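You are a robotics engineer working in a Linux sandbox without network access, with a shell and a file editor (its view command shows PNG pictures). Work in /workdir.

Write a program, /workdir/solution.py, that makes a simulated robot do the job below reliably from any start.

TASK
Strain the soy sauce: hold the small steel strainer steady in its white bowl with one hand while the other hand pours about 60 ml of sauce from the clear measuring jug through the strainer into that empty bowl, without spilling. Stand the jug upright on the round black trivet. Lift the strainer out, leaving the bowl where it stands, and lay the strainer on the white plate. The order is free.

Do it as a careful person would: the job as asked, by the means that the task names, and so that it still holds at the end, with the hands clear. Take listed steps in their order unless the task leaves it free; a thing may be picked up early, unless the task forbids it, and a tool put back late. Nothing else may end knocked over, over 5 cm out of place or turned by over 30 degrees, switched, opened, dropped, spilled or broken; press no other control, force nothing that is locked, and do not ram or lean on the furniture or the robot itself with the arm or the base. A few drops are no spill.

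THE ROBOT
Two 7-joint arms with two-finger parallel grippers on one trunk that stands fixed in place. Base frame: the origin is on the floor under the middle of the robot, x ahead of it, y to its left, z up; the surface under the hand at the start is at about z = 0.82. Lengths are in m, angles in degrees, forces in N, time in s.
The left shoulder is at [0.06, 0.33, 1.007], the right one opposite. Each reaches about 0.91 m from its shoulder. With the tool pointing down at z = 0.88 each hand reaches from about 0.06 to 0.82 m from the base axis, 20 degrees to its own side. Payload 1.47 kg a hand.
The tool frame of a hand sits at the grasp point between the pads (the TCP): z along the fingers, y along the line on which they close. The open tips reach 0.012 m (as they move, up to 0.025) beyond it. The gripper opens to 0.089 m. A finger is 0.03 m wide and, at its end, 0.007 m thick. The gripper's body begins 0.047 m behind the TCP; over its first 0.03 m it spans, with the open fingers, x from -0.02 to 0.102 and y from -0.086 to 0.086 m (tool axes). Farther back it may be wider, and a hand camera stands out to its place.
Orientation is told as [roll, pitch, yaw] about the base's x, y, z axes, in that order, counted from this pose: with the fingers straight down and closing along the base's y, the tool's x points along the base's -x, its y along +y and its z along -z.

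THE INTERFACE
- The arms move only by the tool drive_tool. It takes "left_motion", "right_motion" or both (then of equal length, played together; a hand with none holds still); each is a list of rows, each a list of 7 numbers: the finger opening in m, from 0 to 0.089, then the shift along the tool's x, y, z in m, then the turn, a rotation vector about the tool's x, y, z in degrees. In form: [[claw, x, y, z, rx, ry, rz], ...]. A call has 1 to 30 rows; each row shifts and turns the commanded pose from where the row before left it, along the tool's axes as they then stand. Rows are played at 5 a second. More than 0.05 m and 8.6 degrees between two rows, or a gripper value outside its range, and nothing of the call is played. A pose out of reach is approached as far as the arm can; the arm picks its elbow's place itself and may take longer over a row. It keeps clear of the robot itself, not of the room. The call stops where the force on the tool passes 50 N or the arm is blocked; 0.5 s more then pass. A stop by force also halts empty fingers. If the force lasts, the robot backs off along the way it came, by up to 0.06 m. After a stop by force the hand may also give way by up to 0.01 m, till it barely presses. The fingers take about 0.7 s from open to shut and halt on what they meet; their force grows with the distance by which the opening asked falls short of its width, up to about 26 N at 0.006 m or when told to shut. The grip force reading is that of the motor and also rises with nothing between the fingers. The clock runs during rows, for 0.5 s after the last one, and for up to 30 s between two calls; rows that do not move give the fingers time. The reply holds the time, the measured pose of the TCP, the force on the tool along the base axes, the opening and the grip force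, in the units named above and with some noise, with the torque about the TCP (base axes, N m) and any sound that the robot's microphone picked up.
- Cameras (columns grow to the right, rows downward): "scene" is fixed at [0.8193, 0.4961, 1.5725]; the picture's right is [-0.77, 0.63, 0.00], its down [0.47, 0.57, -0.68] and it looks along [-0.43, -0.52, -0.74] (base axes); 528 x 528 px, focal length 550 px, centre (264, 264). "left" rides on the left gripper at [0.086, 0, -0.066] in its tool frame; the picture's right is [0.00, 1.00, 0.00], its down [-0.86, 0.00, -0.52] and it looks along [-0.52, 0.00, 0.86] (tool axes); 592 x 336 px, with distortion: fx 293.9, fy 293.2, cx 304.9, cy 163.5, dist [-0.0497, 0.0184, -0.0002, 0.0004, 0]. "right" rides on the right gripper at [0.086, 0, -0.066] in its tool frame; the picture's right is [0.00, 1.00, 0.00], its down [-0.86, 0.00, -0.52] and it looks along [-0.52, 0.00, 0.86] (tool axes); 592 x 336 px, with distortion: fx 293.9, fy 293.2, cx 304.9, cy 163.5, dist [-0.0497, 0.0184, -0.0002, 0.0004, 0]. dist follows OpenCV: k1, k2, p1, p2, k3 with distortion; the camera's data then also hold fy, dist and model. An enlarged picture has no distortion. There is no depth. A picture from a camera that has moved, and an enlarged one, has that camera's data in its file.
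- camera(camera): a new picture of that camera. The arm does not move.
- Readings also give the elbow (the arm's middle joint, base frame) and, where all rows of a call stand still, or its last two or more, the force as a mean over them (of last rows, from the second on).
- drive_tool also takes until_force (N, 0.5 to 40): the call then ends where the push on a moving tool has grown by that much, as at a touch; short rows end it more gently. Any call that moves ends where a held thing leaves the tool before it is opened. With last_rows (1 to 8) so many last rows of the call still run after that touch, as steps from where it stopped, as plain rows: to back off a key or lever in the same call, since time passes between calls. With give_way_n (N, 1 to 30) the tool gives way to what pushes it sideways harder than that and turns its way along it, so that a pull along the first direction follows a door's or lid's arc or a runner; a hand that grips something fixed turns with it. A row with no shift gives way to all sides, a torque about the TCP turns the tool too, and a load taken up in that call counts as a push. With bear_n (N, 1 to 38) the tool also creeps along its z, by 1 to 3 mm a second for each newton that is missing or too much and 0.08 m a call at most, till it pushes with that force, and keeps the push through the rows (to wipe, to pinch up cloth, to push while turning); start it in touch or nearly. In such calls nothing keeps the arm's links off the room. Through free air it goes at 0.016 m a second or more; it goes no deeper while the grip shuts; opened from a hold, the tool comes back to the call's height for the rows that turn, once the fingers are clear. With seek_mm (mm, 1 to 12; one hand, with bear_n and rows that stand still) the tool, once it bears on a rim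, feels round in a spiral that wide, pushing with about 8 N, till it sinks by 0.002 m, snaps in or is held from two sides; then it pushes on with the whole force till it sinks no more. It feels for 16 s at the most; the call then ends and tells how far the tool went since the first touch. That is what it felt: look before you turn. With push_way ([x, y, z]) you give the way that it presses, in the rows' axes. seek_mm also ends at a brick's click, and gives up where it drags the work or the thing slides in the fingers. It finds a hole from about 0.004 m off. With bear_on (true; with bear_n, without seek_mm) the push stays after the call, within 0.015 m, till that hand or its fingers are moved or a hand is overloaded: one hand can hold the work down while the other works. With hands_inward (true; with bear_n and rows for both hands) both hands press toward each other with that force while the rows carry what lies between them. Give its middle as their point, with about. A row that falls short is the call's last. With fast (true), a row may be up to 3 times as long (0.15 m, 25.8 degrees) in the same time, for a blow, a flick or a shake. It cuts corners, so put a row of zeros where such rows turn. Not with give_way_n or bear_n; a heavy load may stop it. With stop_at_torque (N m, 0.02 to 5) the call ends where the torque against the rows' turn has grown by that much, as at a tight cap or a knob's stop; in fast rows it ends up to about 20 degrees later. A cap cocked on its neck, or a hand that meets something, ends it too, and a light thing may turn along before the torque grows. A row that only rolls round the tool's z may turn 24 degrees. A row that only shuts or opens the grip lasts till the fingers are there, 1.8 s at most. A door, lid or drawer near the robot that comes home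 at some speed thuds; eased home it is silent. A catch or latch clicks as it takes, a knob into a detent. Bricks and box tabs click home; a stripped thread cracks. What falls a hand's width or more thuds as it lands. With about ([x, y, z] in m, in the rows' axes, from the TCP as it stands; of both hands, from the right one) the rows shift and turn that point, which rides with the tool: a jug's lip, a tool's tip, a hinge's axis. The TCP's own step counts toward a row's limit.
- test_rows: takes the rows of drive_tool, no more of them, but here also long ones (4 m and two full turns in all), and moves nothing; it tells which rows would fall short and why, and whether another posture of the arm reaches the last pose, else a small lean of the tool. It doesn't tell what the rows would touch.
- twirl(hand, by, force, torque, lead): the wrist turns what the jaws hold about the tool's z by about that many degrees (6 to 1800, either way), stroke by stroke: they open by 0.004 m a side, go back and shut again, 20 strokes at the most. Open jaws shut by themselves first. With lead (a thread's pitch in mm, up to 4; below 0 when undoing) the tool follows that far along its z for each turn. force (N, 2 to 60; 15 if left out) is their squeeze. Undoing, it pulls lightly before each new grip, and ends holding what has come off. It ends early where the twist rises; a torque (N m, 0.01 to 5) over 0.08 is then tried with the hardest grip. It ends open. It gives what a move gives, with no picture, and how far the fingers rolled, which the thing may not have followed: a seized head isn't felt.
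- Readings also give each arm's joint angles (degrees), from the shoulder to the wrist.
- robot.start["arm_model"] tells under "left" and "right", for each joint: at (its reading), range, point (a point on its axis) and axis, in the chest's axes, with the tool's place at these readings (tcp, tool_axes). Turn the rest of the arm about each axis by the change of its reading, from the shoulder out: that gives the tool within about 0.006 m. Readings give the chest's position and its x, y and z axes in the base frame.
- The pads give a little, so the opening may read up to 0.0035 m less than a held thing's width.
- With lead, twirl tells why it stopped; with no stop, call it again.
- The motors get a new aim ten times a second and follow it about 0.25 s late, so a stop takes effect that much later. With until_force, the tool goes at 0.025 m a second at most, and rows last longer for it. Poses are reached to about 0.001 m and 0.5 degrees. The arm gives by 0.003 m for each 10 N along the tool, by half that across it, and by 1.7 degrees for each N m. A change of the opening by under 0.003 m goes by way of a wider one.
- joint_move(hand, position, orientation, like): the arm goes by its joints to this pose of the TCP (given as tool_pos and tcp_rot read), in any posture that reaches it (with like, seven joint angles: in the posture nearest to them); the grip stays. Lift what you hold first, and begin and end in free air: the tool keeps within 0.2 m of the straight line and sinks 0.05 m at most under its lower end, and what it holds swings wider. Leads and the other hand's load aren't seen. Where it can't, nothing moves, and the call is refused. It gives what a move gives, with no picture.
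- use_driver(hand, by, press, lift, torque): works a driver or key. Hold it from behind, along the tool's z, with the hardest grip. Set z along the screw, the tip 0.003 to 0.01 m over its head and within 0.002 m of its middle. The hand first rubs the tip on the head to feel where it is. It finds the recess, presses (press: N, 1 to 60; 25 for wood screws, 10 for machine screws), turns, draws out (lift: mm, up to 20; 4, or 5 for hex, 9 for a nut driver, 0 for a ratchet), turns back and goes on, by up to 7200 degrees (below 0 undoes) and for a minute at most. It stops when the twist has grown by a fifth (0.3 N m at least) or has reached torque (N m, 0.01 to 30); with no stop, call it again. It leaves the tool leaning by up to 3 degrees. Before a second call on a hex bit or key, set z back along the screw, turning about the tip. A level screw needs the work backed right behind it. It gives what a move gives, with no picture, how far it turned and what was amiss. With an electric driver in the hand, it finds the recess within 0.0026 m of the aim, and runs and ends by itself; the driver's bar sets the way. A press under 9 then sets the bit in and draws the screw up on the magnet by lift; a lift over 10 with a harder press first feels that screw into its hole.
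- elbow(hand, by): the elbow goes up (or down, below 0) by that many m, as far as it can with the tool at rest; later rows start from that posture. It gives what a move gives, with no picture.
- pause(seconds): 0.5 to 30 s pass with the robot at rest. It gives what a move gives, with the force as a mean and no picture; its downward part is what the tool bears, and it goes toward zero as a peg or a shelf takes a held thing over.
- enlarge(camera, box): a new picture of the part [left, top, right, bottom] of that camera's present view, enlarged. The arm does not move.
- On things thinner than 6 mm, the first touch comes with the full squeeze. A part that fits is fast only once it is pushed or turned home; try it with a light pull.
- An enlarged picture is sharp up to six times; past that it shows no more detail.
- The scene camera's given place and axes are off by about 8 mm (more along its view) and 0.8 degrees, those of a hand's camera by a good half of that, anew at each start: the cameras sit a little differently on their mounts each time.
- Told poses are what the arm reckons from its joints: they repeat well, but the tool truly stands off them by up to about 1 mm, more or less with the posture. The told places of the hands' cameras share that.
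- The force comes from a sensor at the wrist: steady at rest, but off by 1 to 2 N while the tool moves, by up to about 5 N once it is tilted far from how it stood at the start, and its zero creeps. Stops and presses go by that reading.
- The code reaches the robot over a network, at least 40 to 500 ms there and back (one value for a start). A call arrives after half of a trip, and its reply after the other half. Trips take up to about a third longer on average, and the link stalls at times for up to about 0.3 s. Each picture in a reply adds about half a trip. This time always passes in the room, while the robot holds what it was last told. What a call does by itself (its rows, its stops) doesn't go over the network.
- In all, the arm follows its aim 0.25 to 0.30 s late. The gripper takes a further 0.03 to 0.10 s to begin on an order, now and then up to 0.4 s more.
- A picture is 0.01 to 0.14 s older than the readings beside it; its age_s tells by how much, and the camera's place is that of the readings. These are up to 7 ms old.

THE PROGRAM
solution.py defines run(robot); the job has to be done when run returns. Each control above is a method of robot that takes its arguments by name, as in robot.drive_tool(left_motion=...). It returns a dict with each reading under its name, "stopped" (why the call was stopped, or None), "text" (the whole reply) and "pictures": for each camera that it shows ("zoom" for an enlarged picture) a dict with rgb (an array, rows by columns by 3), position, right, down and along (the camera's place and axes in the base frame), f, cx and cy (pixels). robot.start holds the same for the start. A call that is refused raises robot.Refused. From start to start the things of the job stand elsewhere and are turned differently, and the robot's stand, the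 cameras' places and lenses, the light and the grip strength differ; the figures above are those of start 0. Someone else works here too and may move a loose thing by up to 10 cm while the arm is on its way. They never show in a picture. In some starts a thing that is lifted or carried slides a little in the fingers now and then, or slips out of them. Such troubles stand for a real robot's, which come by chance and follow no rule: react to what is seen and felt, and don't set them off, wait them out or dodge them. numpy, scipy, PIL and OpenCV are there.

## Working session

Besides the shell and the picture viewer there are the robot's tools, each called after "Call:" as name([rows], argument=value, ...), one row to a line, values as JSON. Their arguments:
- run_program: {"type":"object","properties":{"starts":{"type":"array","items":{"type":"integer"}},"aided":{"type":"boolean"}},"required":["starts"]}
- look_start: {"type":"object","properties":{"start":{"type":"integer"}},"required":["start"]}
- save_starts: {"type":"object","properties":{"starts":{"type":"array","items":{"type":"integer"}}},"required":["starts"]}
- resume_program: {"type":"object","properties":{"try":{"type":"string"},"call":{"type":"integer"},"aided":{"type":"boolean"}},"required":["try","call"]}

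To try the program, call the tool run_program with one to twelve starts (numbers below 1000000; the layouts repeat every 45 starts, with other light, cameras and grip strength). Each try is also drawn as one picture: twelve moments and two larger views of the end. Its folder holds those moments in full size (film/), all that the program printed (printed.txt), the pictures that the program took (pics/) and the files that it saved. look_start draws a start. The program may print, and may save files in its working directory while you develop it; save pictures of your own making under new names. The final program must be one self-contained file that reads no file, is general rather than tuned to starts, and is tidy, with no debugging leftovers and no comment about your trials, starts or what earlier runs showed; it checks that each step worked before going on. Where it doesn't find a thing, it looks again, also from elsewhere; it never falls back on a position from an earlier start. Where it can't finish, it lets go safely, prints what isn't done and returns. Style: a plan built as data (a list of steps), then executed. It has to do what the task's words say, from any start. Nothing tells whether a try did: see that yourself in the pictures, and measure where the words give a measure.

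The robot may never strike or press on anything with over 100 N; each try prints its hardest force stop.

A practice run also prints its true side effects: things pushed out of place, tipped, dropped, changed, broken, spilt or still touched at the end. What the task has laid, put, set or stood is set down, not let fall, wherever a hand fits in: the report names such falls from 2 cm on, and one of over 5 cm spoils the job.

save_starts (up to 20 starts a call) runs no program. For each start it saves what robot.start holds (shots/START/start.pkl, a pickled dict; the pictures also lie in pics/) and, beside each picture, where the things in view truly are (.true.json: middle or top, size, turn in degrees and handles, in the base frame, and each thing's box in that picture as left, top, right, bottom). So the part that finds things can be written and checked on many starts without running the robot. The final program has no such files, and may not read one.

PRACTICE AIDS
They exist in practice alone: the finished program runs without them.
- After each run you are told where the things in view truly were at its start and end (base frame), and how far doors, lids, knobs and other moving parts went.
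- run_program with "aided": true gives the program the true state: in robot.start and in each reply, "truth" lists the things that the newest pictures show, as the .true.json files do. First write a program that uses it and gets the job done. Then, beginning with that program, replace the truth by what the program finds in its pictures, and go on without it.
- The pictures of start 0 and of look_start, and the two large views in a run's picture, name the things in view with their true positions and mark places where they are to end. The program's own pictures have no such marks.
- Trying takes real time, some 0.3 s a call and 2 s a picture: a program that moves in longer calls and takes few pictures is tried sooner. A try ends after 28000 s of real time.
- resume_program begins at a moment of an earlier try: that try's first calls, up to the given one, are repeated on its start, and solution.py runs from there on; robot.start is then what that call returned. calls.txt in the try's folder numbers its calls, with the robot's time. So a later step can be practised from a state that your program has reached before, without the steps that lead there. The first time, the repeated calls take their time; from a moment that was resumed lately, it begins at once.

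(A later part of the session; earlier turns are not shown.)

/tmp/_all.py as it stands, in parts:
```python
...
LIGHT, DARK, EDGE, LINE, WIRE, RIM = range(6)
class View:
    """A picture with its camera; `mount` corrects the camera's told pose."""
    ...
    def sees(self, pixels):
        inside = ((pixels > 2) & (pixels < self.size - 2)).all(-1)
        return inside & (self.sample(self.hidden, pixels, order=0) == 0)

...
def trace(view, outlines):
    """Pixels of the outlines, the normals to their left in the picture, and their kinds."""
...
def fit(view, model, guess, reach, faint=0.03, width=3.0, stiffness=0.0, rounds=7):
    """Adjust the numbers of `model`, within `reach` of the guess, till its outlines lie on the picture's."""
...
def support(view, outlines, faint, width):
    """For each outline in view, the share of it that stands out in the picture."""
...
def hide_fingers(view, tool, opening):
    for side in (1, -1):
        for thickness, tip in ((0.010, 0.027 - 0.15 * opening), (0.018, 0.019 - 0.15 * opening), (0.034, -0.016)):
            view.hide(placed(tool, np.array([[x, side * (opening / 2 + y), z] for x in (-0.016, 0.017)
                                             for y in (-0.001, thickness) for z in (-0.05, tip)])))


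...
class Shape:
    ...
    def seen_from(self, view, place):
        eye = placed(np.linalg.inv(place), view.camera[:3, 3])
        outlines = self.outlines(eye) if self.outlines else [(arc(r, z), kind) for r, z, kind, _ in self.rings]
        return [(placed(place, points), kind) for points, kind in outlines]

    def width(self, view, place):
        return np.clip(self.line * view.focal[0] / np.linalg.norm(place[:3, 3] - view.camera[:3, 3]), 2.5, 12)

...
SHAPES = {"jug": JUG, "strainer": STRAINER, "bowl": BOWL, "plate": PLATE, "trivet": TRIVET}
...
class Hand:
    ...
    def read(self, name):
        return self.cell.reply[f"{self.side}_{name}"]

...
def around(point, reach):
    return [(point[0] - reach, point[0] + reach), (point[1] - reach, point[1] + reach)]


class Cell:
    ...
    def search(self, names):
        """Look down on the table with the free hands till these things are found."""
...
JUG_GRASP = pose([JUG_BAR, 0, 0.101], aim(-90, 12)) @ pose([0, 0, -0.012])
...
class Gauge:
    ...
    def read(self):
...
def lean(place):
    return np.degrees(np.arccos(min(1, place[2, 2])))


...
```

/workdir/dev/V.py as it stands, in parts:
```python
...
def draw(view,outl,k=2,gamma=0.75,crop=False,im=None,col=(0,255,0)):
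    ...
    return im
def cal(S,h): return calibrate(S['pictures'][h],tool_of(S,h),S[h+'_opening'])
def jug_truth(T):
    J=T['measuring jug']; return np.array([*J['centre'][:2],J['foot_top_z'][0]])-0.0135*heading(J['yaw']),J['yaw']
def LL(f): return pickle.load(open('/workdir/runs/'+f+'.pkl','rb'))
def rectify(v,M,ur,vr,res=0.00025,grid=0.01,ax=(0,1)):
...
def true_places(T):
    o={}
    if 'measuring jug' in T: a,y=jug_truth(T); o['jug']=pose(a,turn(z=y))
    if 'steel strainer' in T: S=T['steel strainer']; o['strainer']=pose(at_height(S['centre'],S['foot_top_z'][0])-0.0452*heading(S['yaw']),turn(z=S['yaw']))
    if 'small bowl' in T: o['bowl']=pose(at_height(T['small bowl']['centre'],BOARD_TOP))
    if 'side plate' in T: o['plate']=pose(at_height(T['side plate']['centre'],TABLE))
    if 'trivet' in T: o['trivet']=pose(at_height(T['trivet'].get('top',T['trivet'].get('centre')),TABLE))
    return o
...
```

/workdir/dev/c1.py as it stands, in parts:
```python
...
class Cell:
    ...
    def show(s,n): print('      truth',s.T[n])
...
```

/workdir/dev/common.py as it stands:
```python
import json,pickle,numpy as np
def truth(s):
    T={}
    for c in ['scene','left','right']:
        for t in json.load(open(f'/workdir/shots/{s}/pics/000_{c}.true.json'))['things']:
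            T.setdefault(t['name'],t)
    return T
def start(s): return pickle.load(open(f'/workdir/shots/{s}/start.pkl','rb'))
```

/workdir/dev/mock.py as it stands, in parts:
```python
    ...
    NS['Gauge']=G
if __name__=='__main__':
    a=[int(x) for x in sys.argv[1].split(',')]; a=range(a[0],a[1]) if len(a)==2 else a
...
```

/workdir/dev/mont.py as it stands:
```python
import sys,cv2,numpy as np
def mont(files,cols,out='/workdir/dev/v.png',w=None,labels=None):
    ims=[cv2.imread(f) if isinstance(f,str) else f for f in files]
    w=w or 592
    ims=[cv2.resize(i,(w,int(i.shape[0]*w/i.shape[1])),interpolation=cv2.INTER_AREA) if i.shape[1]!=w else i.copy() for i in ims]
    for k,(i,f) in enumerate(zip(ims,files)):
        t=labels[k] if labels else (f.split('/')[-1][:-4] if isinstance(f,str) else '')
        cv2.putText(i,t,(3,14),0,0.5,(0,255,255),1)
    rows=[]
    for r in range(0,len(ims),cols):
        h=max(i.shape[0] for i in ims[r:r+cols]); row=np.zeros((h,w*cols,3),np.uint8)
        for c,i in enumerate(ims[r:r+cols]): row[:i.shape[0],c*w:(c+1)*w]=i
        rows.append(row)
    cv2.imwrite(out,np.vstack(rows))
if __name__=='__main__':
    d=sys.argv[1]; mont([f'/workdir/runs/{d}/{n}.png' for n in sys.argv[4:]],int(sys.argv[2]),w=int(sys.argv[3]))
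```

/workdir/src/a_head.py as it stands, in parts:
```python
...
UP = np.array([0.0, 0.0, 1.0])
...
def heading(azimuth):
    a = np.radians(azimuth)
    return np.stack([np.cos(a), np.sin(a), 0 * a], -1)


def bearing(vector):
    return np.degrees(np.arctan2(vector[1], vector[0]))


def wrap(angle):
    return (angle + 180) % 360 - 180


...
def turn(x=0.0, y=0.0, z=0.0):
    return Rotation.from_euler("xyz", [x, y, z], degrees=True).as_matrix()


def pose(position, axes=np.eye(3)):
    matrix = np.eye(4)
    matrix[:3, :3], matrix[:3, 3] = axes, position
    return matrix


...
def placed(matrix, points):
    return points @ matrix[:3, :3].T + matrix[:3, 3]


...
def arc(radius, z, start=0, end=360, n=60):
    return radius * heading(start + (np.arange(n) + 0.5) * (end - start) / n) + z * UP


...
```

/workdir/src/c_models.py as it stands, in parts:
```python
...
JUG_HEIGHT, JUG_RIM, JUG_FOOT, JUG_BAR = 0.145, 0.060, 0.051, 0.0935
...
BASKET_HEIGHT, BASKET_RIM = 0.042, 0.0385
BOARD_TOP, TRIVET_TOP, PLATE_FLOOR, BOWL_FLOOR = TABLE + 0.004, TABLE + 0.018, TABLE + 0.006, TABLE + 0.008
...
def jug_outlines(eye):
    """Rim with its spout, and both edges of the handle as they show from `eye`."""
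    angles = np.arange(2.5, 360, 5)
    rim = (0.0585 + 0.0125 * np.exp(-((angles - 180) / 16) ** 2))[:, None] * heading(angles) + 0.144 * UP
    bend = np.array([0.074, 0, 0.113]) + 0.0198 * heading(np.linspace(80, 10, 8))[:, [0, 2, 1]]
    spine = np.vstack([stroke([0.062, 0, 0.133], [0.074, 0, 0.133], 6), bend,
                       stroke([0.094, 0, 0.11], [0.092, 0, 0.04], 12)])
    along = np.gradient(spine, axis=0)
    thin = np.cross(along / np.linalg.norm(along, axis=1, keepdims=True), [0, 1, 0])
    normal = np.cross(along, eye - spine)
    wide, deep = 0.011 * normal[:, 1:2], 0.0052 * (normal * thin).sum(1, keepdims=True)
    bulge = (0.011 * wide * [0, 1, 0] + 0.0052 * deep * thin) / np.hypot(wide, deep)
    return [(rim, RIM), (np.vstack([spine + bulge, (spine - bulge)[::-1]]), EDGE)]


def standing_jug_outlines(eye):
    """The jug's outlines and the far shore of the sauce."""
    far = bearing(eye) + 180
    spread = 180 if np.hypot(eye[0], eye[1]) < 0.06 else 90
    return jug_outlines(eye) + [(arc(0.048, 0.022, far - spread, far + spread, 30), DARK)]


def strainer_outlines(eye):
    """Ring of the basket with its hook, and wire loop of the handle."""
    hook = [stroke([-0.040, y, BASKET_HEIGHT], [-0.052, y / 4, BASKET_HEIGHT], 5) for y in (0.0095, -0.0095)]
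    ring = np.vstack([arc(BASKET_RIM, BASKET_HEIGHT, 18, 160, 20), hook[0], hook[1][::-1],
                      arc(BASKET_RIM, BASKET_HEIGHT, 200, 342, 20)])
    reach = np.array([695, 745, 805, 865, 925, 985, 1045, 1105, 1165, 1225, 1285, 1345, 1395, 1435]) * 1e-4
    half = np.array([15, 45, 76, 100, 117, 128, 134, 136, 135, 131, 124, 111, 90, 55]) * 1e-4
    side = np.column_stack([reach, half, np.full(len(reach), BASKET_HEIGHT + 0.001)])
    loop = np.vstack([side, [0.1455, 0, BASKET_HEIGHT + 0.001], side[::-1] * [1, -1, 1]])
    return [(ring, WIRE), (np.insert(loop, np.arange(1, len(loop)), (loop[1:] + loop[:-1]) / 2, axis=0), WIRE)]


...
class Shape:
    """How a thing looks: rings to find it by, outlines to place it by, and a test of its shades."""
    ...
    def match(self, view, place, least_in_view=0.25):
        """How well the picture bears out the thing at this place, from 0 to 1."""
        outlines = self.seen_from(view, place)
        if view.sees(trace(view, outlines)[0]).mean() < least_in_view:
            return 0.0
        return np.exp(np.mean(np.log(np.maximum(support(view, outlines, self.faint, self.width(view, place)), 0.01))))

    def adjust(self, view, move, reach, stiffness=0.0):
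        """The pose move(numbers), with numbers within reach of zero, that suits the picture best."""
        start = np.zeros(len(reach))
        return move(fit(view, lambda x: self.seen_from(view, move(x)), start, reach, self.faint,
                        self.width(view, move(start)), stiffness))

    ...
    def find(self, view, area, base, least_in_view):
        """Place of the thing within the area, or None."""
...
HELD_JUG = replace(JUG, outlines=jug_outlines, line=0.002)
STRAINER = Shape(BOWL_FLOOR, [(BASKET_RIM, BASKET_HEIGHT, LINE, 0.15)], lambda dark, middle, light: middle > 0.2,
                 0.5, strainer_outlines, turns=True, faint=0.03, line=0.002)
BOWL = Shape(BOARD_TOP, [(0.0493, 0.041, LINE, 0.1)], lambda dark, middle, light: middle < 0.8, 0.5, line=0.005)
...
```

```bash
cd /workdir/dev; cat > show.py <<'EOF'
from V import *
def load(run,n):
    f=glob.glob('/workdir/runs/%s/%03d_*.pkl'%(run,int(n)))[0]; d=pickle.load(open(f,'rb')); v=View(d['pic'],d['mount'] if d['mount'] is not None else np.eye(4)); d['name']=f.split('/')[-1][:-4]
    if d['cam']!='scene' and v.size[0]==592 and d['pic'].get('dist') is not None and any(d['pic']['dist']):
        d['tool']=v.told@np.linalg.inv(d['lens']); hide_fingers(v,d['tool'],d['state'][d['cam']+'_opening'])
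    return d,v
def rn(r): return [x.split('/')[-1] for x in glob.glob('/workdir/runs/'+r.replace('/','_start'))][0]
if __name__=='__main__':
    # show.py cols width run:n[:thing] ...
    ims=[];lab=[]
    for a in sys.argv[3:]:
        p=a.split(':'); d,v=load(rn(p[0]),p[1]); o=[]
        if len(p)>2:
            P=true_places(d['T'])[p[2]]; sh=SHAPES[p[2]]; o=sh.seen_from(v,P); print(a,'support',np.round(support(v,o,sh.faint,sh.width(v,P)),2))
        ims.append(draw(v,o)); lab.append(p[0]+' '+d['name'])
    mont(ims,int(sys.argv[1]),w=int(sys.argv[2]),labels=lab)
EOF
cd ../runs; for r in 012_start7 012_start9; do echo == $r; grep -v '^ *[0-9]*   [lr] ' $r/printed.txt | cut -c1-130 | head -85; done; cd ../dev; python show.py 2 800 012/35:27:jug 012/35:15:jug 012/35:158:strainer 012/35:24:jug
```

```text
== 012_start7
002_r_search.look_out
        match plate 0.18 [ 0.5245 -0.6018  0.82  ] yaw 0.0 lean 0.0 err mm [ 145.5 -637.8    0. ] yaw 0.0
        match bowl 0.20 [ 0.6466 -0.6268  0.824 ] yaw 0.0 lean 0.0 err mm [ -89.4 -731.8    0. ] yaw 0.0
        match trivet 0.00 [ 0.187  -0.3639  0.82  ] yaw 0.0 lean 0.0 err mm [-523.  -673.9    0. ] yaw 0.0
        match jug 0.48 [ 0.2483 -0.2923  0.82  ] yaw -98.4 lean 0.0 err mm [-130.9 -583.9    0. ] yaw 139.6
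004_l_search.look_out
        match plate 0.28 [0.8841 0.316  0.82  ] yaw 0.0 lean 0.0 err mm [505.1 280.    0. ] yaw 0.0
        match bowl 0.95 [0.736  0.1054 0.824 ] yaw 0.0 lean 0.0 err mm [0.  0.4 0. ] yaw 0.0
        match trivet 0.97 [0.711  0.3101 0.82  ] yaw 0.0 lean 0.0 err mm [1.  0.1 0. ] yaw 0.0
006_l_search.look_out
        match plate 0.93 [0.3801 0.0378 0.82  ] yaw 0.0 lean 0.0 err mm [1.1 1.8 0. ] yaw 0.0
        match jug 0.61 [0.382  0.2911 0.82  ] yaw -151.8 lean 0.0 err mm [ 2.8 -0.5  0. ] yaw 86.2
008_r_take_jug.look_out
010_l_take_jug.look_out
012_l_take_jug.sight_jug
        match jug 0.78 [0.3813 0.2912 0.82  ] yaw 120.2 lean 0.0 err mm [ 2.2 -0.4  0. ] yaw -1.8
        best stand [0.405 0.285 0.82 ] 160.0 awk 0.22523208485681454 0.0 clear [0.1087 0.1108 0.1128 0.1149 0.1169 0.119  0.121  0
015_l_take_jug.slide_jug
        match jug 0.60 [0.379  0.2894 0.82  ] yaw 119.7 lean 0.0 err mm [-0.1 -2.2  0. ] yaw -2.3
024_l_take_jug.slide_jug
        match jug 0.68 [0.4057 0.2849 0.82  ] yaw 160.3 lean 0.0 err mm [ 3.1 -0.2  0. ] yaw 1.3
027_l_take_jug
        match jug 0.55 [0.4033 0.2886 0.82  ] yaw 160.4 lean 0.0 err mm [0.7 3.4 0. ] yaw 1.4
031_l_take_jug.regard_jug
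        match jug 0.68 [0.3982 0.2753 0.8474] yaw 156.9 lean 3.2 err mm [ -4.4 -10.9   8.4] yaw -2.1
035_r_take_strainer.sight_strainer
        match strainer 0.52 [0.7321 0.1111 0.828 ] yaw -172.0 lean 0.0 err mm [0.3 0.6 0. ] yaw 1.0
        match bowl 1.00 [0.7366 0.1049 0.824 ] yaw 0.0 lean 0.0 err mm [ 0.6 -0.1  0. ] yaw 0.0
        match plate 0.18 [0.7311 0.1293 0.82  ] yaw 0.0 lean 0.0 err mm [352.1  93.3   0. ] yaw 0.0
037_r_take_strainer
        match strainer 0.63 [0.7324 0.1122 0.828 ] yaw -173.1 lean 0.0 err mm [0.5 1.7 0. ] yaw -0.1
040_r_pour
        match strainer 0.70 [0.7322 0.1137 0.8287] yaw -172.6 lean 0.7 err mm [0.3 3.2 0.7] yaw 0.4
041_r_pour.enlarge
042_l_pour.regard_jug
        match jug 0.86 [0.7126 0.3143 0.8583] yaw 121.1 lean 1.2 err mm [-5.8 -1.4  8.3] yaw -1.9
045_l_pour.regard_jug
        match jug 0.66 [0.7268 0.2786 0.9005] yaw 92.5 lean 51.3 err mm [-7.3 58.1 62.5] yaw -2.5
047_r_pour.read.enlarge
        GAUGE 0.0 lean 56.00
049_r_pour.read.enlarge
        GAUGE 0.0 lean 57.30
051_r_pour.read.enlarge
        GAUGE 0.0 lean 58.60
053_r_pour.read.enlarge
        GAUGE 0.0 lean 59.90
055_r_pour.read.enlarge
        GAUGE 0.0 lean 61.20
057_r_pour.read.enlarge
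        GAUGE 0.0 lean 62.50
059_r_pour.read.enlarge
        GAUGE 0.0 lean 63.80
061_r_pour.read.enlarge
        GAUGE 0.0 lean 65.10
063_r_pour.read.enlarge
        GAUGE 0.0 lean 66.40
065_r_pour.read.enlarge
        GAUGE 0.0 lean 67.70
067_r_pour.read.enlarge
        GAUGE 0.0 lean 69.00
069_r_pour.read.enlarge
        GAUGE 0.0 lean 70.30
071_r_pour.read.enlarge
        GAUGE 29.0 lean 71.60
073_r_pour.read.enlarge
        GAUGE 32.0 lean 72.23
075_r_pour.read.enlarge
        GAUGE 45.0 lean 72.78
077_r_pour.read.enlarge
        GAUGE 52.0 lean 73.00
079_r_pour.read.enlarge
        GAUGE 57.0 lean 73.15
083_r_pour.read.enlarge
        GAUGE 67.0 lean 0.00
085_l_stand_jug.regard_jug
        match jug 0.91 [0.7112 0.3135 0.8586] yaw 119.8 lean 1.1 err mm [-4.8 -0.9  6.6] yaw -1.2
086_r_stand_jug.sight_trivet
        match trivet 0.70 [0.7047 0.3068 0.82  ] yaw 0.0 lean 0.0 err mm [-5.3 -3.2  0. ] yaw 0.0
098_l_jug_stands
        match jug 0.73 [0.7169 0.3139 0.838 ] yaw 122.2 lean 0.0 err mm [0.5 0.2 0. ] yaw -0.8
        match trivet 0.79 [0.7106 0.3109 0.82  ] yaw 0.0 lean 0.0 err mm [0.6 0.9 0. ] yaw 0.0
101_r_lay_strainer
        match strainer 0.60 [0.7339 0.1131 0.8832] yaw -173.0 lean 0.0 err mm [ 2.   2.6 -1.8] yaw 0.0
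105_r_lay_strainer
        match plate 0.88 [0.3797 0.0352 0.82  ] yaw 0.0 lean 0.0 err mm [ 0.7 -0.8  0. ] yaw 0.0
== 012_start9
002_r_search.look_out
        match plate 1.00 [ 0.337  -0.1951  0.82  ] yaw 0.0 lean 0.0 err mm [-4.  -0.1  0. ] yaw 0.0
        match trivet 0.39 [ 0.1829 -0.3592  0.82  ] yaw 0.0 lean 0.0 err mm [-387.1 -600.2    0. ] yaw 0.0
004_l_search.look_out
        match bowl 0.85 [0.6595 0.0579 0.824 ] yaw 0.0 lean 0.0 err mm [-1.5  2.9  0. ] yaw 0.0
        match trivet 1.00 [0.5692 0.2423 0.82  ] yaw 0.0 lean 0.0 err mm [-0.8  1.3  0. ] yaw 0.0
006_l_search.look_out
        match jug 0.79 [0.3309 0.1254 0.82  ] yaw -72.5 lean 0.0 err mm [-3.3  2.4  0. ] yaw 1.5
008_r_take_jug.look_out
010_l_take_jug.look_out
012_l_take_jug.sight_jug
        match jug 0.81 [0.3321 0.1255 0.82  ] yaw -74.5 lean 0.0 err mm [-2.2  2.5  0. ] yaw -0.5
        best stand [0.36 0.15 0.82] 150.0 awk 1.044243257594178 0.0 clear [0.1375 0.138  0.1378 0.1375 0.1373 0.137  0.1368 0.1365
015_l_take_jug.slide_jug
        match jug 0.53 [0.3325 0.1256 0.82  ] yaw -74.8 lean 0.0 err mm [-1.7  2.7  0. ] yaw -0.8
pour about 60 ml through the strainer: the jug does not show where it was
018_r_take_jug.look_out
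020_l_take_jug.look_out
022_l_take_jug.sight_jug
        match jug 0.79 [0.3319 0.1252 0.82  ] yaw -74.3 lean 0.0 err mm [-2.4  2.2  0. ] yaw -0.3
        best stand [0.36 0.15 0.82] 150.0 awk 1.0457724921356637 0.0 clear [0.1374 0.1381 0.1388 0.1395 0.1402 0.1409 0.1415 0.142
025_l_take_jug.slide_jug
        match jug 0.57 [0.3318 0.1249 0.82  ] yaw -74.2 lean 0.0 err mm [-2.5  2.   0. ] yaw -0.2
034_l_take_jug.slide_jug
        match jug 0.69 [0.3583 0.1519 0.82  ] yaw 150.3 lean 0.0 err mm [ 0.6 -0.3  0. ] yaw 0.3
037_l_take_jug
        match jug 0.63 [0.3587 0.1576 0.82  ] yaw 150.6 lean 0.0 err mm [1.  5.3 0. ] yaw 0.6
041_l_take_jug.regard_jug
        match jug 0.67 [0.352  0.1518 0.844 ] yaw 150.8 lean 2.8 err mm [-4.7 -0.4  3. ] yaw 0.8
045_r_take_strainer.sight_strainer
        match strainer 0.60 [0.6539 0.0636 0.828 ] yaw -172.0 lean 0.0 err mm [-2.9  3.1  0. ] yaw 1.0
        match bowl 0.95 [0.6576 0.0575 0.824 ] yaw 0.0 lean 0.0 err mm [-3.4  2.5  0. ] yaw 0.0
        match plate 0.25 [0.6276 0.0967 0.82  ] yaw 0.0 lean 0.0 err mm [286.6 291.7   0. ] yaw 0.0
047_r_take_strainer
        match strainer 0.60 [0.6526 0.0627 0.828 ] yaw -172.6 lean 0.0 err mm [-4.3  2.2  0. ] yaw 0.4
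050_r_pour
        match strainer 0.62 [0.6542 0.0626 0.8263] yaw -172.3 lean 0.0 err mm [-2.7  2.1 -1.7] yaw 0.7
051_r_pour.enlarge
052_l_pour.regard_jug
        match jug 0.78 [0.5687 0.2429 0.8598] yaw 112.4 lean 0.8 err mm [-1.3  2.4  3.8] yaw 0.4
055_l_pour.regard_jug
        match jug 0.88 [0.6477 0.2263 0.9012] yaw 88.9 lean 51.5 err mm [-4.3 61.8 60.2] yaw -1.1
057_r_pour.read.enlarge
        GAUGE 0.0 lean 56.00
059_r_pour.read.enlarge
        GAUGE 0.0 lean 57.30
061_r_pour.read.enlarge
        GAUGE 0.0 lean 58.60
063_r_pour.read.enlarge
        GAUGE 0.0 lean 59.90
065_r_pour.read.enlarge
        GAUGE 0.0 lean 61.20
067_r_pour.read.enlarge
        GAUGE 0.0 lean 62.50
069_r_pour.read.enlarge
        GAUGE 0.0 lean 63.80
071_r_pour.read.enlarge
        GAUGE 0.0 lean 65.10
073_r_pour.read.enlarge
        GAUGE 0.0 lean 66.40
075_r_pour.read.enlarge
        GAUGE 0.0 lean 67.70
077_r_pour.read.enlarge
        GAUGE 0.0 lean 69.00
079_r_pour.read.enlarge
        GAUGE 0.0 lean 70.30
081_r_pour.read.enlarge
        GAUGE 16.0 lean 71.60
083_r_pour.read.enlarge
        GAUGE 31.0 lean 72.40
085_r_pour.read.enlarge
        GAUGE 35.0 lean 72.97
087_r_pour.read.enlarge
        GAUGE 38.0 lean 73.45
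089_r_pour.read.enlarge
        GAUGE 53.0 lean 73.85
093_r_pour.read.enlarge
        GAUGE 60.0 lean 0.00
095_l_stand_jug.regard_jug
        match jug 0.77 [0.5703 0.2433 0.8602] yaw 113.1 lean 1.1 err mm [-0.9  1.7  5.2] yaw 0.1
096_r_stand_jug.sight_trivet
        match trivet 0.92 [0.5653 0.2419 0.82  ] yaw 0.0 lean 0.0 err mm [-4.7  0.9  0. ] yaw 0.0
108_l_jug_stands
        match jug 0.71 [0.5681 0.24   0.838 ] yaw 112.4 lean 0.0 err mm [-2.2 -0.6  0. ] yaw -0.6
        match trivet 0.80 [0.5679 0.2424 0.82  ] yaw 0.0 lean 0.0 err mm [-2.1  1.4  0. ] yaw 0.0
012/35:27:jug support [0.23 0.42 0.03]
012/35:15:jug support [0.23 0.37 1.  ]
012/35:158:strainer support [0.12 0.75]
012/35:24:jug support [0.08 0.54 1.  ]
```

View /workdir/dev/v.png

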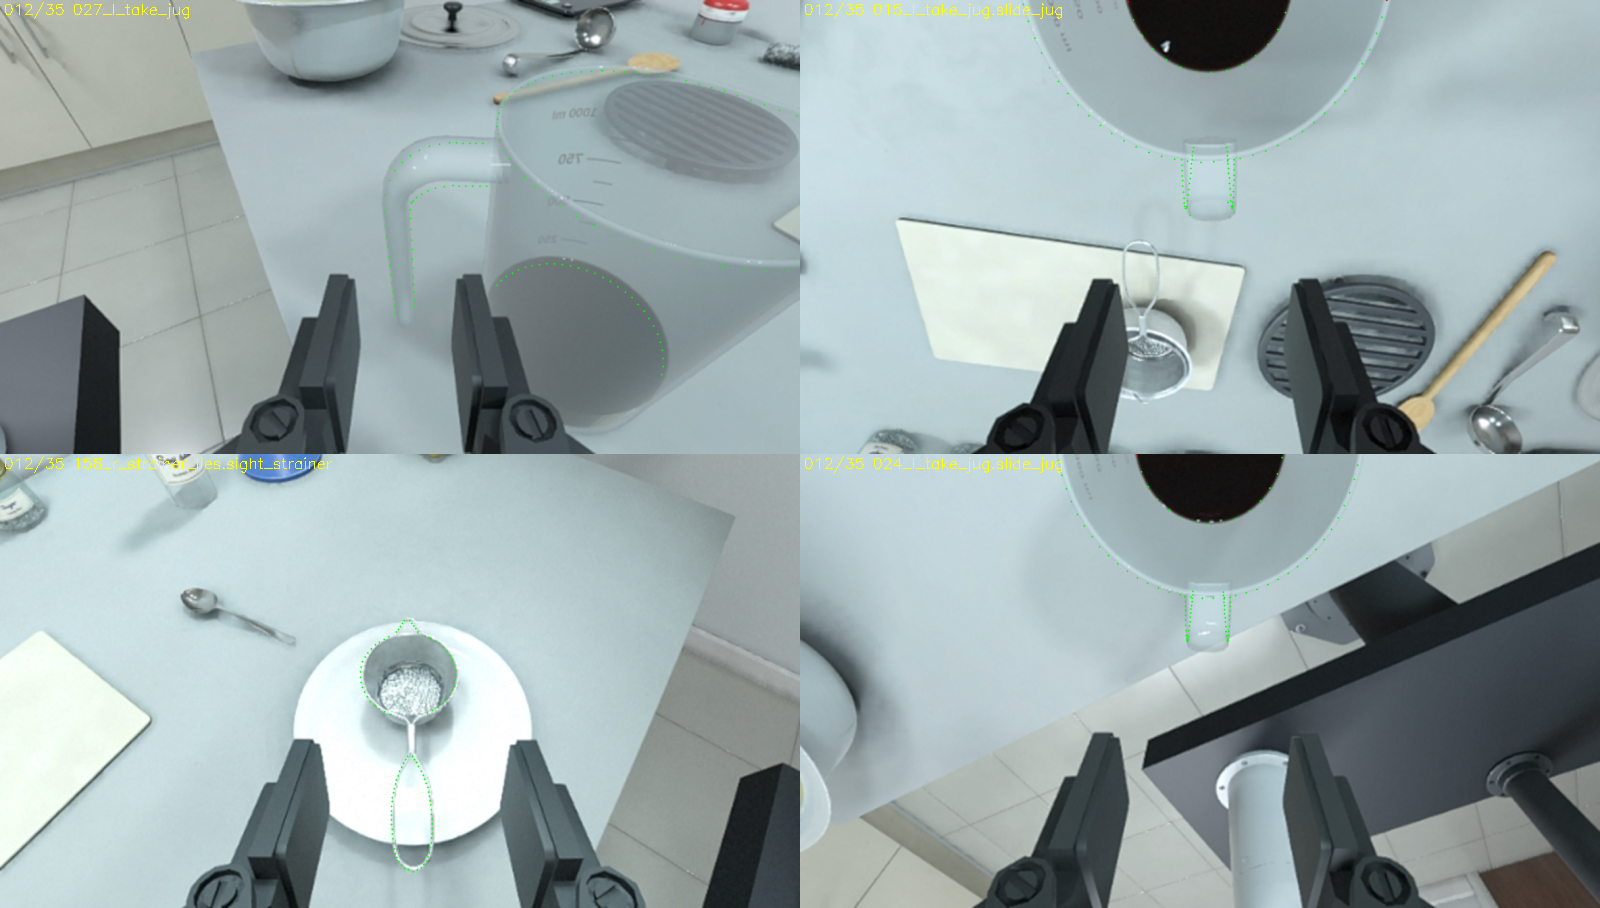

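```bash
cd /workdir/dev; python - <<'EOF'
from show import *
ims=[];lab=[]
for r,n in [('012/35',27),('012/7',27),('012/9',37)]:
    d,v=load(rn(r),n); J=true_places(d['T'])['jug']
    # rectify in the handle plane
    ims.append(rectify(v,J,(0.03,0.12),(0.02,0.16),res=0.00025,ax=(0,2))); lab.append(r)
    eye=placed(np.linalg.inv(J),v.camera[:3,3]); far=bearing(eye)+180
    x=fit(v,lambda x:[(placed(J,arc(x[0],x[1],far-100,far+100,40)+[x[2],x[3],0]),DARK)],[0.049,0.024,0,0],[0.002,0.004,0.001,0.001],faint=0.05); print(r,'shore',x,eye)
    x=fit(v,lambda x:[(placed(J,arc(x[0],x[1],-140,140,60)+[x[2],x[3],0]),RIM)],[0.0585,0.144,0,0],[0.002,0.003,0.002,0.002],faint=0.02,width=6); print(r,'rim',x)
for r,n in [('012/35',12),('012/7',12),('012/9',12),('012/35',35),('012/35',64)]:
    d,v=load(rn(r),n); J=true_places(d['T'])['jug']
    x=fit(v,lambda x:[(placed(J,arc(x[0],0.0245)+[x[1],x[2],0]),DARK)],[0.048,0,0],[0.003,0.003,0.003],faint=0.05); print(r,'shore top',x)
    x=fit(v,lambda x:[(placed(J,arc(x[0],0.144,-140,140,60)+[x[1],x[2],0]),RIM)],[0.0585,0,0],[0.002,0.003,0.003],faint=0.02,width=4); print(r,'rim top',x)
mont(ims,3,w=500,labels=lab)
EOF
```

```text
012/35 shore [ 0.0485  0.0276  0.0002 -0.0006] [0.0865 0.1182 0.2162]
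012/35 rim [ 0.058   0.1459  0.001  -0.0013]
012/7 shore [ 0.0492  0.0255 -0.0001 -0.001 ] [0.0887 0.1172 0.2152]
012/7 rim [ 0.0578  0.146  -0.0002 -0.0001]
012/9 shore [ 0.0483  0.026   0.0012 -0.0008] [0.0953 0.1114 0.2078]
012/9 rim [ 0.0575  0.1447  0.0022 -0.0025]
012/35 shore top [ 0.0483  0.0007 -0.0003]
012/35 rim top [ 0.0576 -0.0003  0.    ]
012/7 shore top [ 0.0482 -0.0018 -0.002 ]
012/7 rim top [ 0.0575 -0.0018 -0.0014]
012/9 shore top [ 0.0481 -0.0027 -0.0005]
012/9 rim top [ 0.0579 -0.0033 -0.001 ]
012/35 shore top [ 0.0479 -0.0023 -0.0005]
012/35 rim top [ 0.0573 -0.0024 -0.0002]
012/35 shore top [ 0.0482 -0.0018 -0.0002]
012/35 rim top [ 0.0572 -0.0028 -0.001 ]
```

View /workdir/dev/v.png

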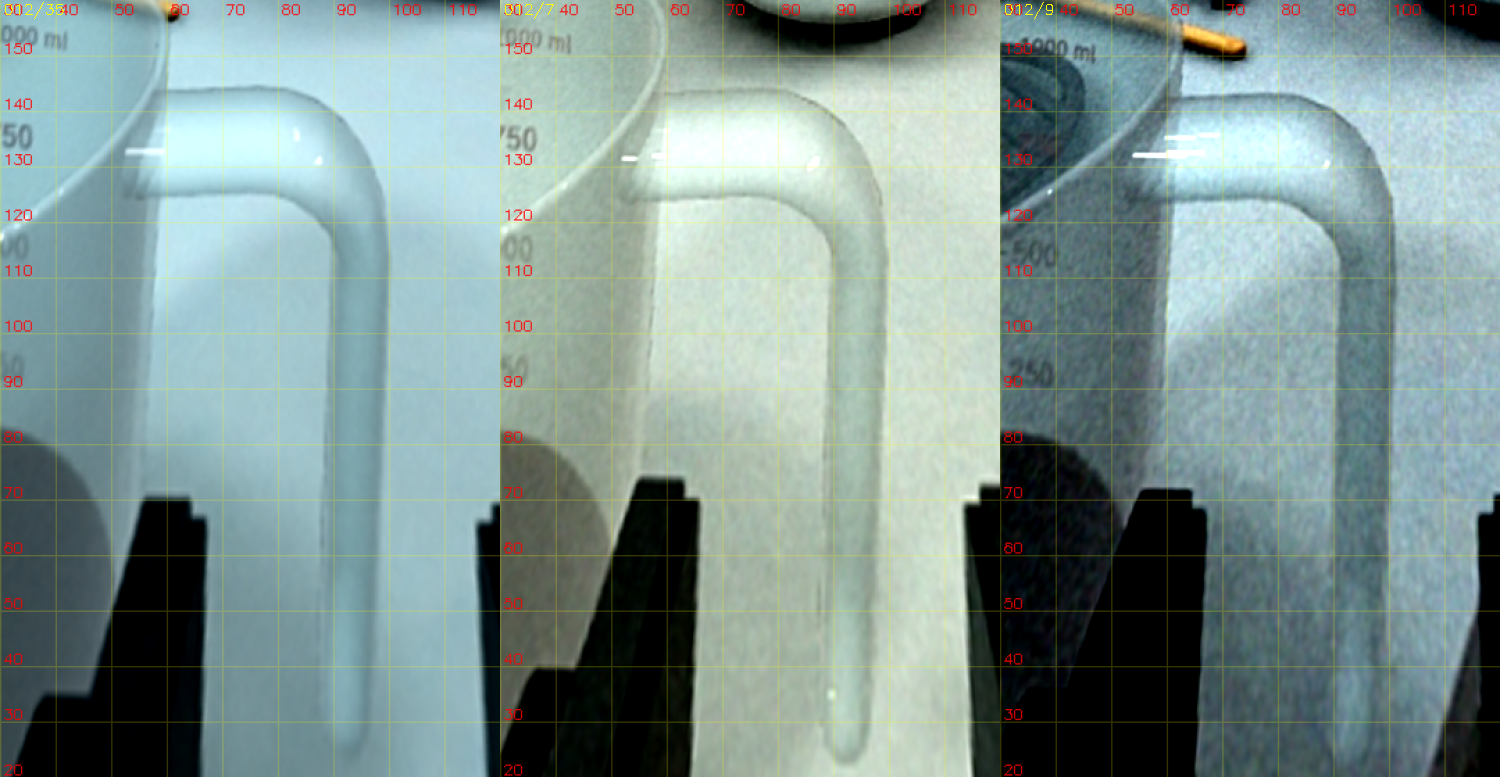

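```bash
cd /workdir; python - <<'EOF'
p='src/c_models.py'; s=open(p).read()
s=s.replace("rim = (0.0585 + 0.0125 * np.exp(-((angles - 180) / 16) ** 2))[:, None] * heading(angles) + 0.144 * UP","rim = (0.0577 + 0.0133 * np.exp(-((angles - 180) / 16) ** 2))[:, None] * heading(angles) + JUG_HEIGHT * UP")
s=s.replace("arc(0.048, 0.022, far","arc(0.0483, 0.026, far")
open(p,'w').write(s)
EOF
cd dev; python - <<'EOF'
from show import *
ims=[];lab=[]
for r,n in [('012/7',31),('012/7',42),('012/7',45),('012/7',85),('012/9',41),('012/9',52),('012/9',55),('012/9',95)]:
    d,v=load(rn(r),n); v.hidden[:]=0; T=d['T']['measuring jug']
    jug=HELD_JUG.adjust(v,lambda x:d['tool']@pose(x[:3],turn(*x[3:]))@d['load'],np.array([0.008,0.002,0.008,4,6,4]),0.03)
    nom=np.linalg.inv(JUG_GRASP); L=np.linalg.inv(d['tool'])@jug
    box=placed(jug,np.array([[x,y,z] for x in(-0.073,0.1) for y in(-.06,.06) for z in(0,0.145)]))
    print(r,n,T['centre'],T['foot_top_z'],T['yaw'],'| est c',placed(jug,np.array([0.0135,0,0.0725])),'box z',box[:,2].min().round(4),box[:,2].max().round(4),'lean %.1f'%lean(jug),'m %.2f'%HELD_JUG.match(v,jug),'tool z %.4f'%d['tool'][2,3])
    print('     rel', placed(L,np.array([JUG_BAR,0,0.101]))*1000, Rotation.from_matrix(L[:3,:3]@nom[:3,:3].T).as_euler('xyz',degrees=True).round(1))
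    if n in(42,45,52,55): ims.append(draw(v,HELD_JUG.seen_from(v,jug))); lab.append(r)
print(T)
mont(ims,2,w=800,labels=lab)
EOF
```

```text
012/7 31 [0.39, 0.291, 0.915] [0.839, 0.99] 159.0 | est c [0.3888 0.2869 0.9168] box z 0.8406 0.9929 lean 2.4 m 0.57 tool z 0.9481
     rel [ 0.5626 -0.0081  9.402 ] [-2.3 -2.3  1.8]
012/7 42 [0.711, 0.327, 0.928] [0.85, 1.006] 123.0 | est c [0.7063 0.3243 0.9299] box z 0.8551 1.0047 lean 1.3 m 0.80 tool z 0.9597
     rel [0.8534 0.0298 9.0936] [-3.  -2.3  1.8]
012/7 45 [0.733, 0.234, 0.954] [0.838, 1.07] 95.0 | est c [0.7296 0.2318 0.9552] box z 0.8414 1.0689 lean 50.8 m 0.69 tool z 1.0353
     rel [0.6207 0.0138 9.7022] [-2.2 -2.8  1. ]
012/7 85 [0.709, 0.326, 0.928] [0.852, 1.005] 121.0 | est c [0.7057 0.3248 0.9298] box z 0.8555 1.004 lean 1.2 m 0.85 tool z 0.9594
     rel [ 1.0205  0.2294 10.2605] [-2.5 -2.3  2.1]
012/9 41 [0.345, 0.159, 0.915] [0.841, 0.99] 150.0 | est c [0.3436 0.1605 0.9161] box z 0.8382 0.994 lean 3.1 m 0.65 tool z 0.9476
     rel [1.2265 0.0882 7.563 ] [ 1.  -2.6  1.9]
012/9 52 [0.565, 0.253, 0.932] [0.856, 1.007] 112.0 | est c [0.5647 0.2551 0.9324] box z 0.858 1.0068 lean 1.8 m 0.74 tool z 0.9608
     rel [1.2357 0.1695 8.2387] [ 0.3 -0.7  1.7]
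012/9 55 [0.652, 0.178, 0.955] [0.841, 1.069] 90.0 | est c [0.65   0.1789 0.9561] box z 0.8422 1.07 lean 51.1 m 0.84 tool z 1.0362
     rel [1.6299 0.1589 8.0343] [-1.4 -1.7  2. ]
012/9 95 [0.566, 0.254, 0.93] [0.855, 1.005] 113.0 | est c [0.5649 0.2559 0.9317] box z 0.8571 1.0062 lean 1.4 m 0.72 tool z 0.9588
     rel [1.6745 0.092  8.2779] [-0.7 -1.1  1.6]
{'name': 'measuring jug', 'centre': [0.566, 0.254, 0.93], 'size': [0.173, 0.12, 0.145], 'yaw': 113.0, 'tilt': 2, 'foot_top_z': [0.855, 1.005], 'handles': [[0.534, 0.328, 0.937]]}
```

View /workdir/dev/v.png

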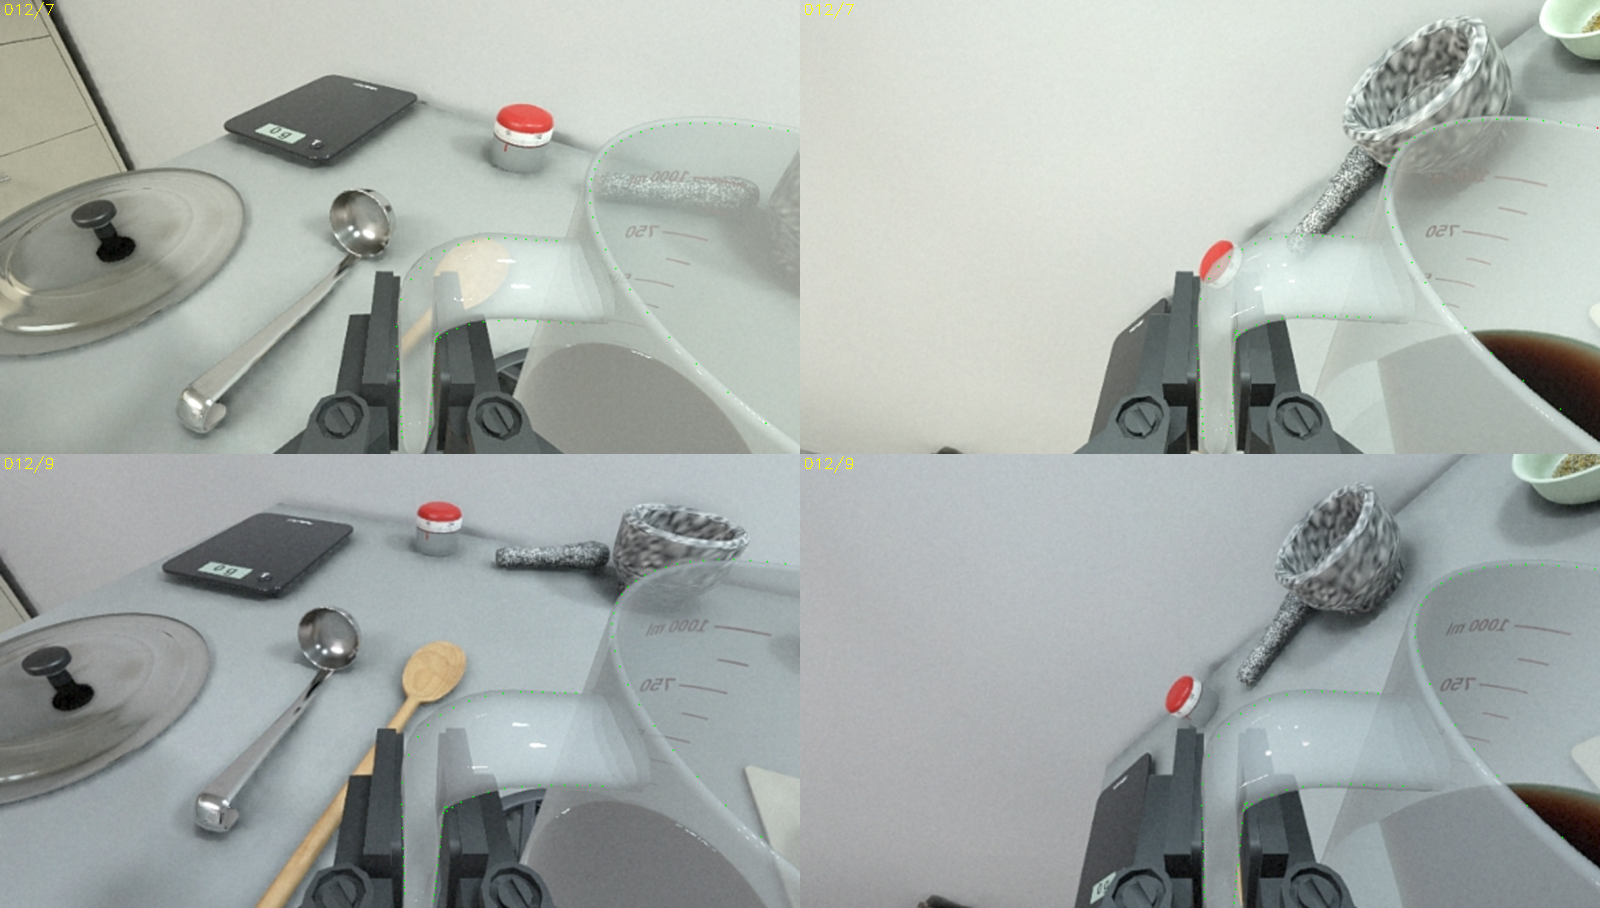

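```bash
cd /workdir; python - <<'EOF'
p='src/c_models.py'; s=open(p).read()
s=s.replace("return [(ring, WIRE), (np.insert","return [(ring, RIM), (np.insert")
s=s.replace("""STRAINER = Shape(BOWL_FLOOR, [(BASKET_RIM, BASKET_HEIGHT, LINE, 0.15)], lambda dark, middle, light: middle > 0.2,
                 0.5, strainer_outlines, turns=True, faint=0.03, line=0.002)""","""STRAINER = Shape(BOWL_FLOOR, [(BASKET_RIM, BASKET_HEIGHT, LINE, 0.15), (BASKET_RIM, BASKET_HEIGHT, DARK, 0.15)],
                 lambda dark, middle, light: middle > 0.2, 0.5, strainer_outlines, turns=True, faint=0.03, line=0.002)""")
open(p,'w').write(s)
EOF
cd dev; cat > t3.py <<'EOF'
from show import *
import re
name=sys.argv[1]; pat=sys.argv[2]; sh=SHAPES[name]; seen=set()
for f in sorted(glob.glob('/workdir/runs/%s/*.pkl'%sys.argv[3])):
    if not re.search(pat,f): continue
    r=f.split('/')[-2]; n=int(f.split('/')[-1][:3]); d,v=load(r,n)
    key=(r,tuple(v.camera[:3,3].round(2)))
    if key in seen: continue
    seen.add(key); P=true_places(d['T']).get(name)
    if P is None: continue
    vis=v.sees(trace(v,sh.seen_from(v,P))[0]).mean()
    near=P[:3,3]+[0.03,-0.02,0] if vis>0.5 else v.camera[:3,3]+v.camera[:3,2]*(v.camera[2,3]-0.85)/-v.camera[2,2]
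    p=replace(sh,enough=0).find(v,around(near,0.14),sh.base if name!='jug' else P[2,3],0.5 if name!='jug' else 0.25)
    if p is None: print(r,d['name'][:30],'vis %.2f'%vis,None); continue
    print(r,d['name'][:30],'vis %.2f'%vis,'m %.2f'%sh.match(v,p,0.25),np.round(support(v,sh.seen_from(v,p),sh.faint,sh.width(v,p)),2),'err',((p-P)[:2,3]*1000).round(1),'%.1f'%(wrap(bearing(p[:3,0])-bearing(P[:3,0]))*sh.turns))
EOF
python t3.py strainer '_r_.*(sight_strainer|take_strainer)' '012*'
```

```text
012_start35 118_r_strainer_lies.sight_stra vis 1.00 m 0.69 [0.64 0.74] err [ 0.8 -3.2] -0.3
012_start35 120_r_take_strainer.sight_stra vis 1.00 m 0.75 [0.66 0.84] err [ 0.6 -2.3] -0.2
012_start35 122_r_take_strainer vis 1.00 m 0.68 [0.54 0.86] err [ 1.  -2.4] -0.8
012_start35 136_r_strainer_lies.sight_stra vis 1.00 m 0.79 [0.74 0.84] err [-1.  -1.7] -0.6
012_start35 146_r_strainer_lies.sight_stra vis 1.00 m 0.79 [0.84 0.74] err [-2.4 -0.4] -0.4
012_start7 035_r_take_strainer.sight_stra vis 1.00 m 0.71 [0.62 0.81] err [ 0.3 -0.1] 0.6
012_start7 037_r_take_strainer vis 1.00 m 0.71 [0.66 0.75] err [0.8 1.3] -0.3
012_start7 110_r_strainer_lies.sight_stra vis 1.00 m 0.23 [0.34 0.16] err [-15.1   9. ] 11.9
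012_start7 114_r_strainer_lies.sight_stra vis 1.00 m 0.80 [0.82 0.77] err [ 0.9 -0.4] 0.3
012_start7 116_r_strainer_lies.sight_stra vis 0.31 m 0.34 [0.56 0.21] err [297.5 101.8] -17.0
012_start7 118_r_strainer_lies.sight_stra vis 0.00 m 0.39 [0.34 0.46] err [322.6 200.3] 127.0
012_start7 121_r_strainer_lies.sight_stra vis 1.00 m 0.29 [0.48 0.18] err [-15.4   9.8] 11.8
012_start9 045_r_take_strainer.sight_stra vis 1.00 m 0.75 [0.66 0.86] err [-2.2  1.9] 0.5
012_start9 047_r_take_strainer vis 1.00 m 0.33 [0.38 0.28] err [-44.3  -3.9] -63.6
012_start9 120_r_strainer_lies.sight_stra vis 1.00 m 0.86 [0.9  0.82] err [-0.4  2.7] 0.9
012_start9 124_r_strainer_lies.sight_stra vis 1.00 m 0.80 [0.68 0.93] err [0.1 2.1] 0.8
012_start9 126_r_strainer_lies.sight_stra vis 0.51 m 0.43 [0.68 0.28] err [-0.2  5. ] 76.4
012_start9 128_r_strainer_lies.sight_stra vis 0.17 m 0.21 [0.24 0.18] err [217.1 275.4] 141.4
```

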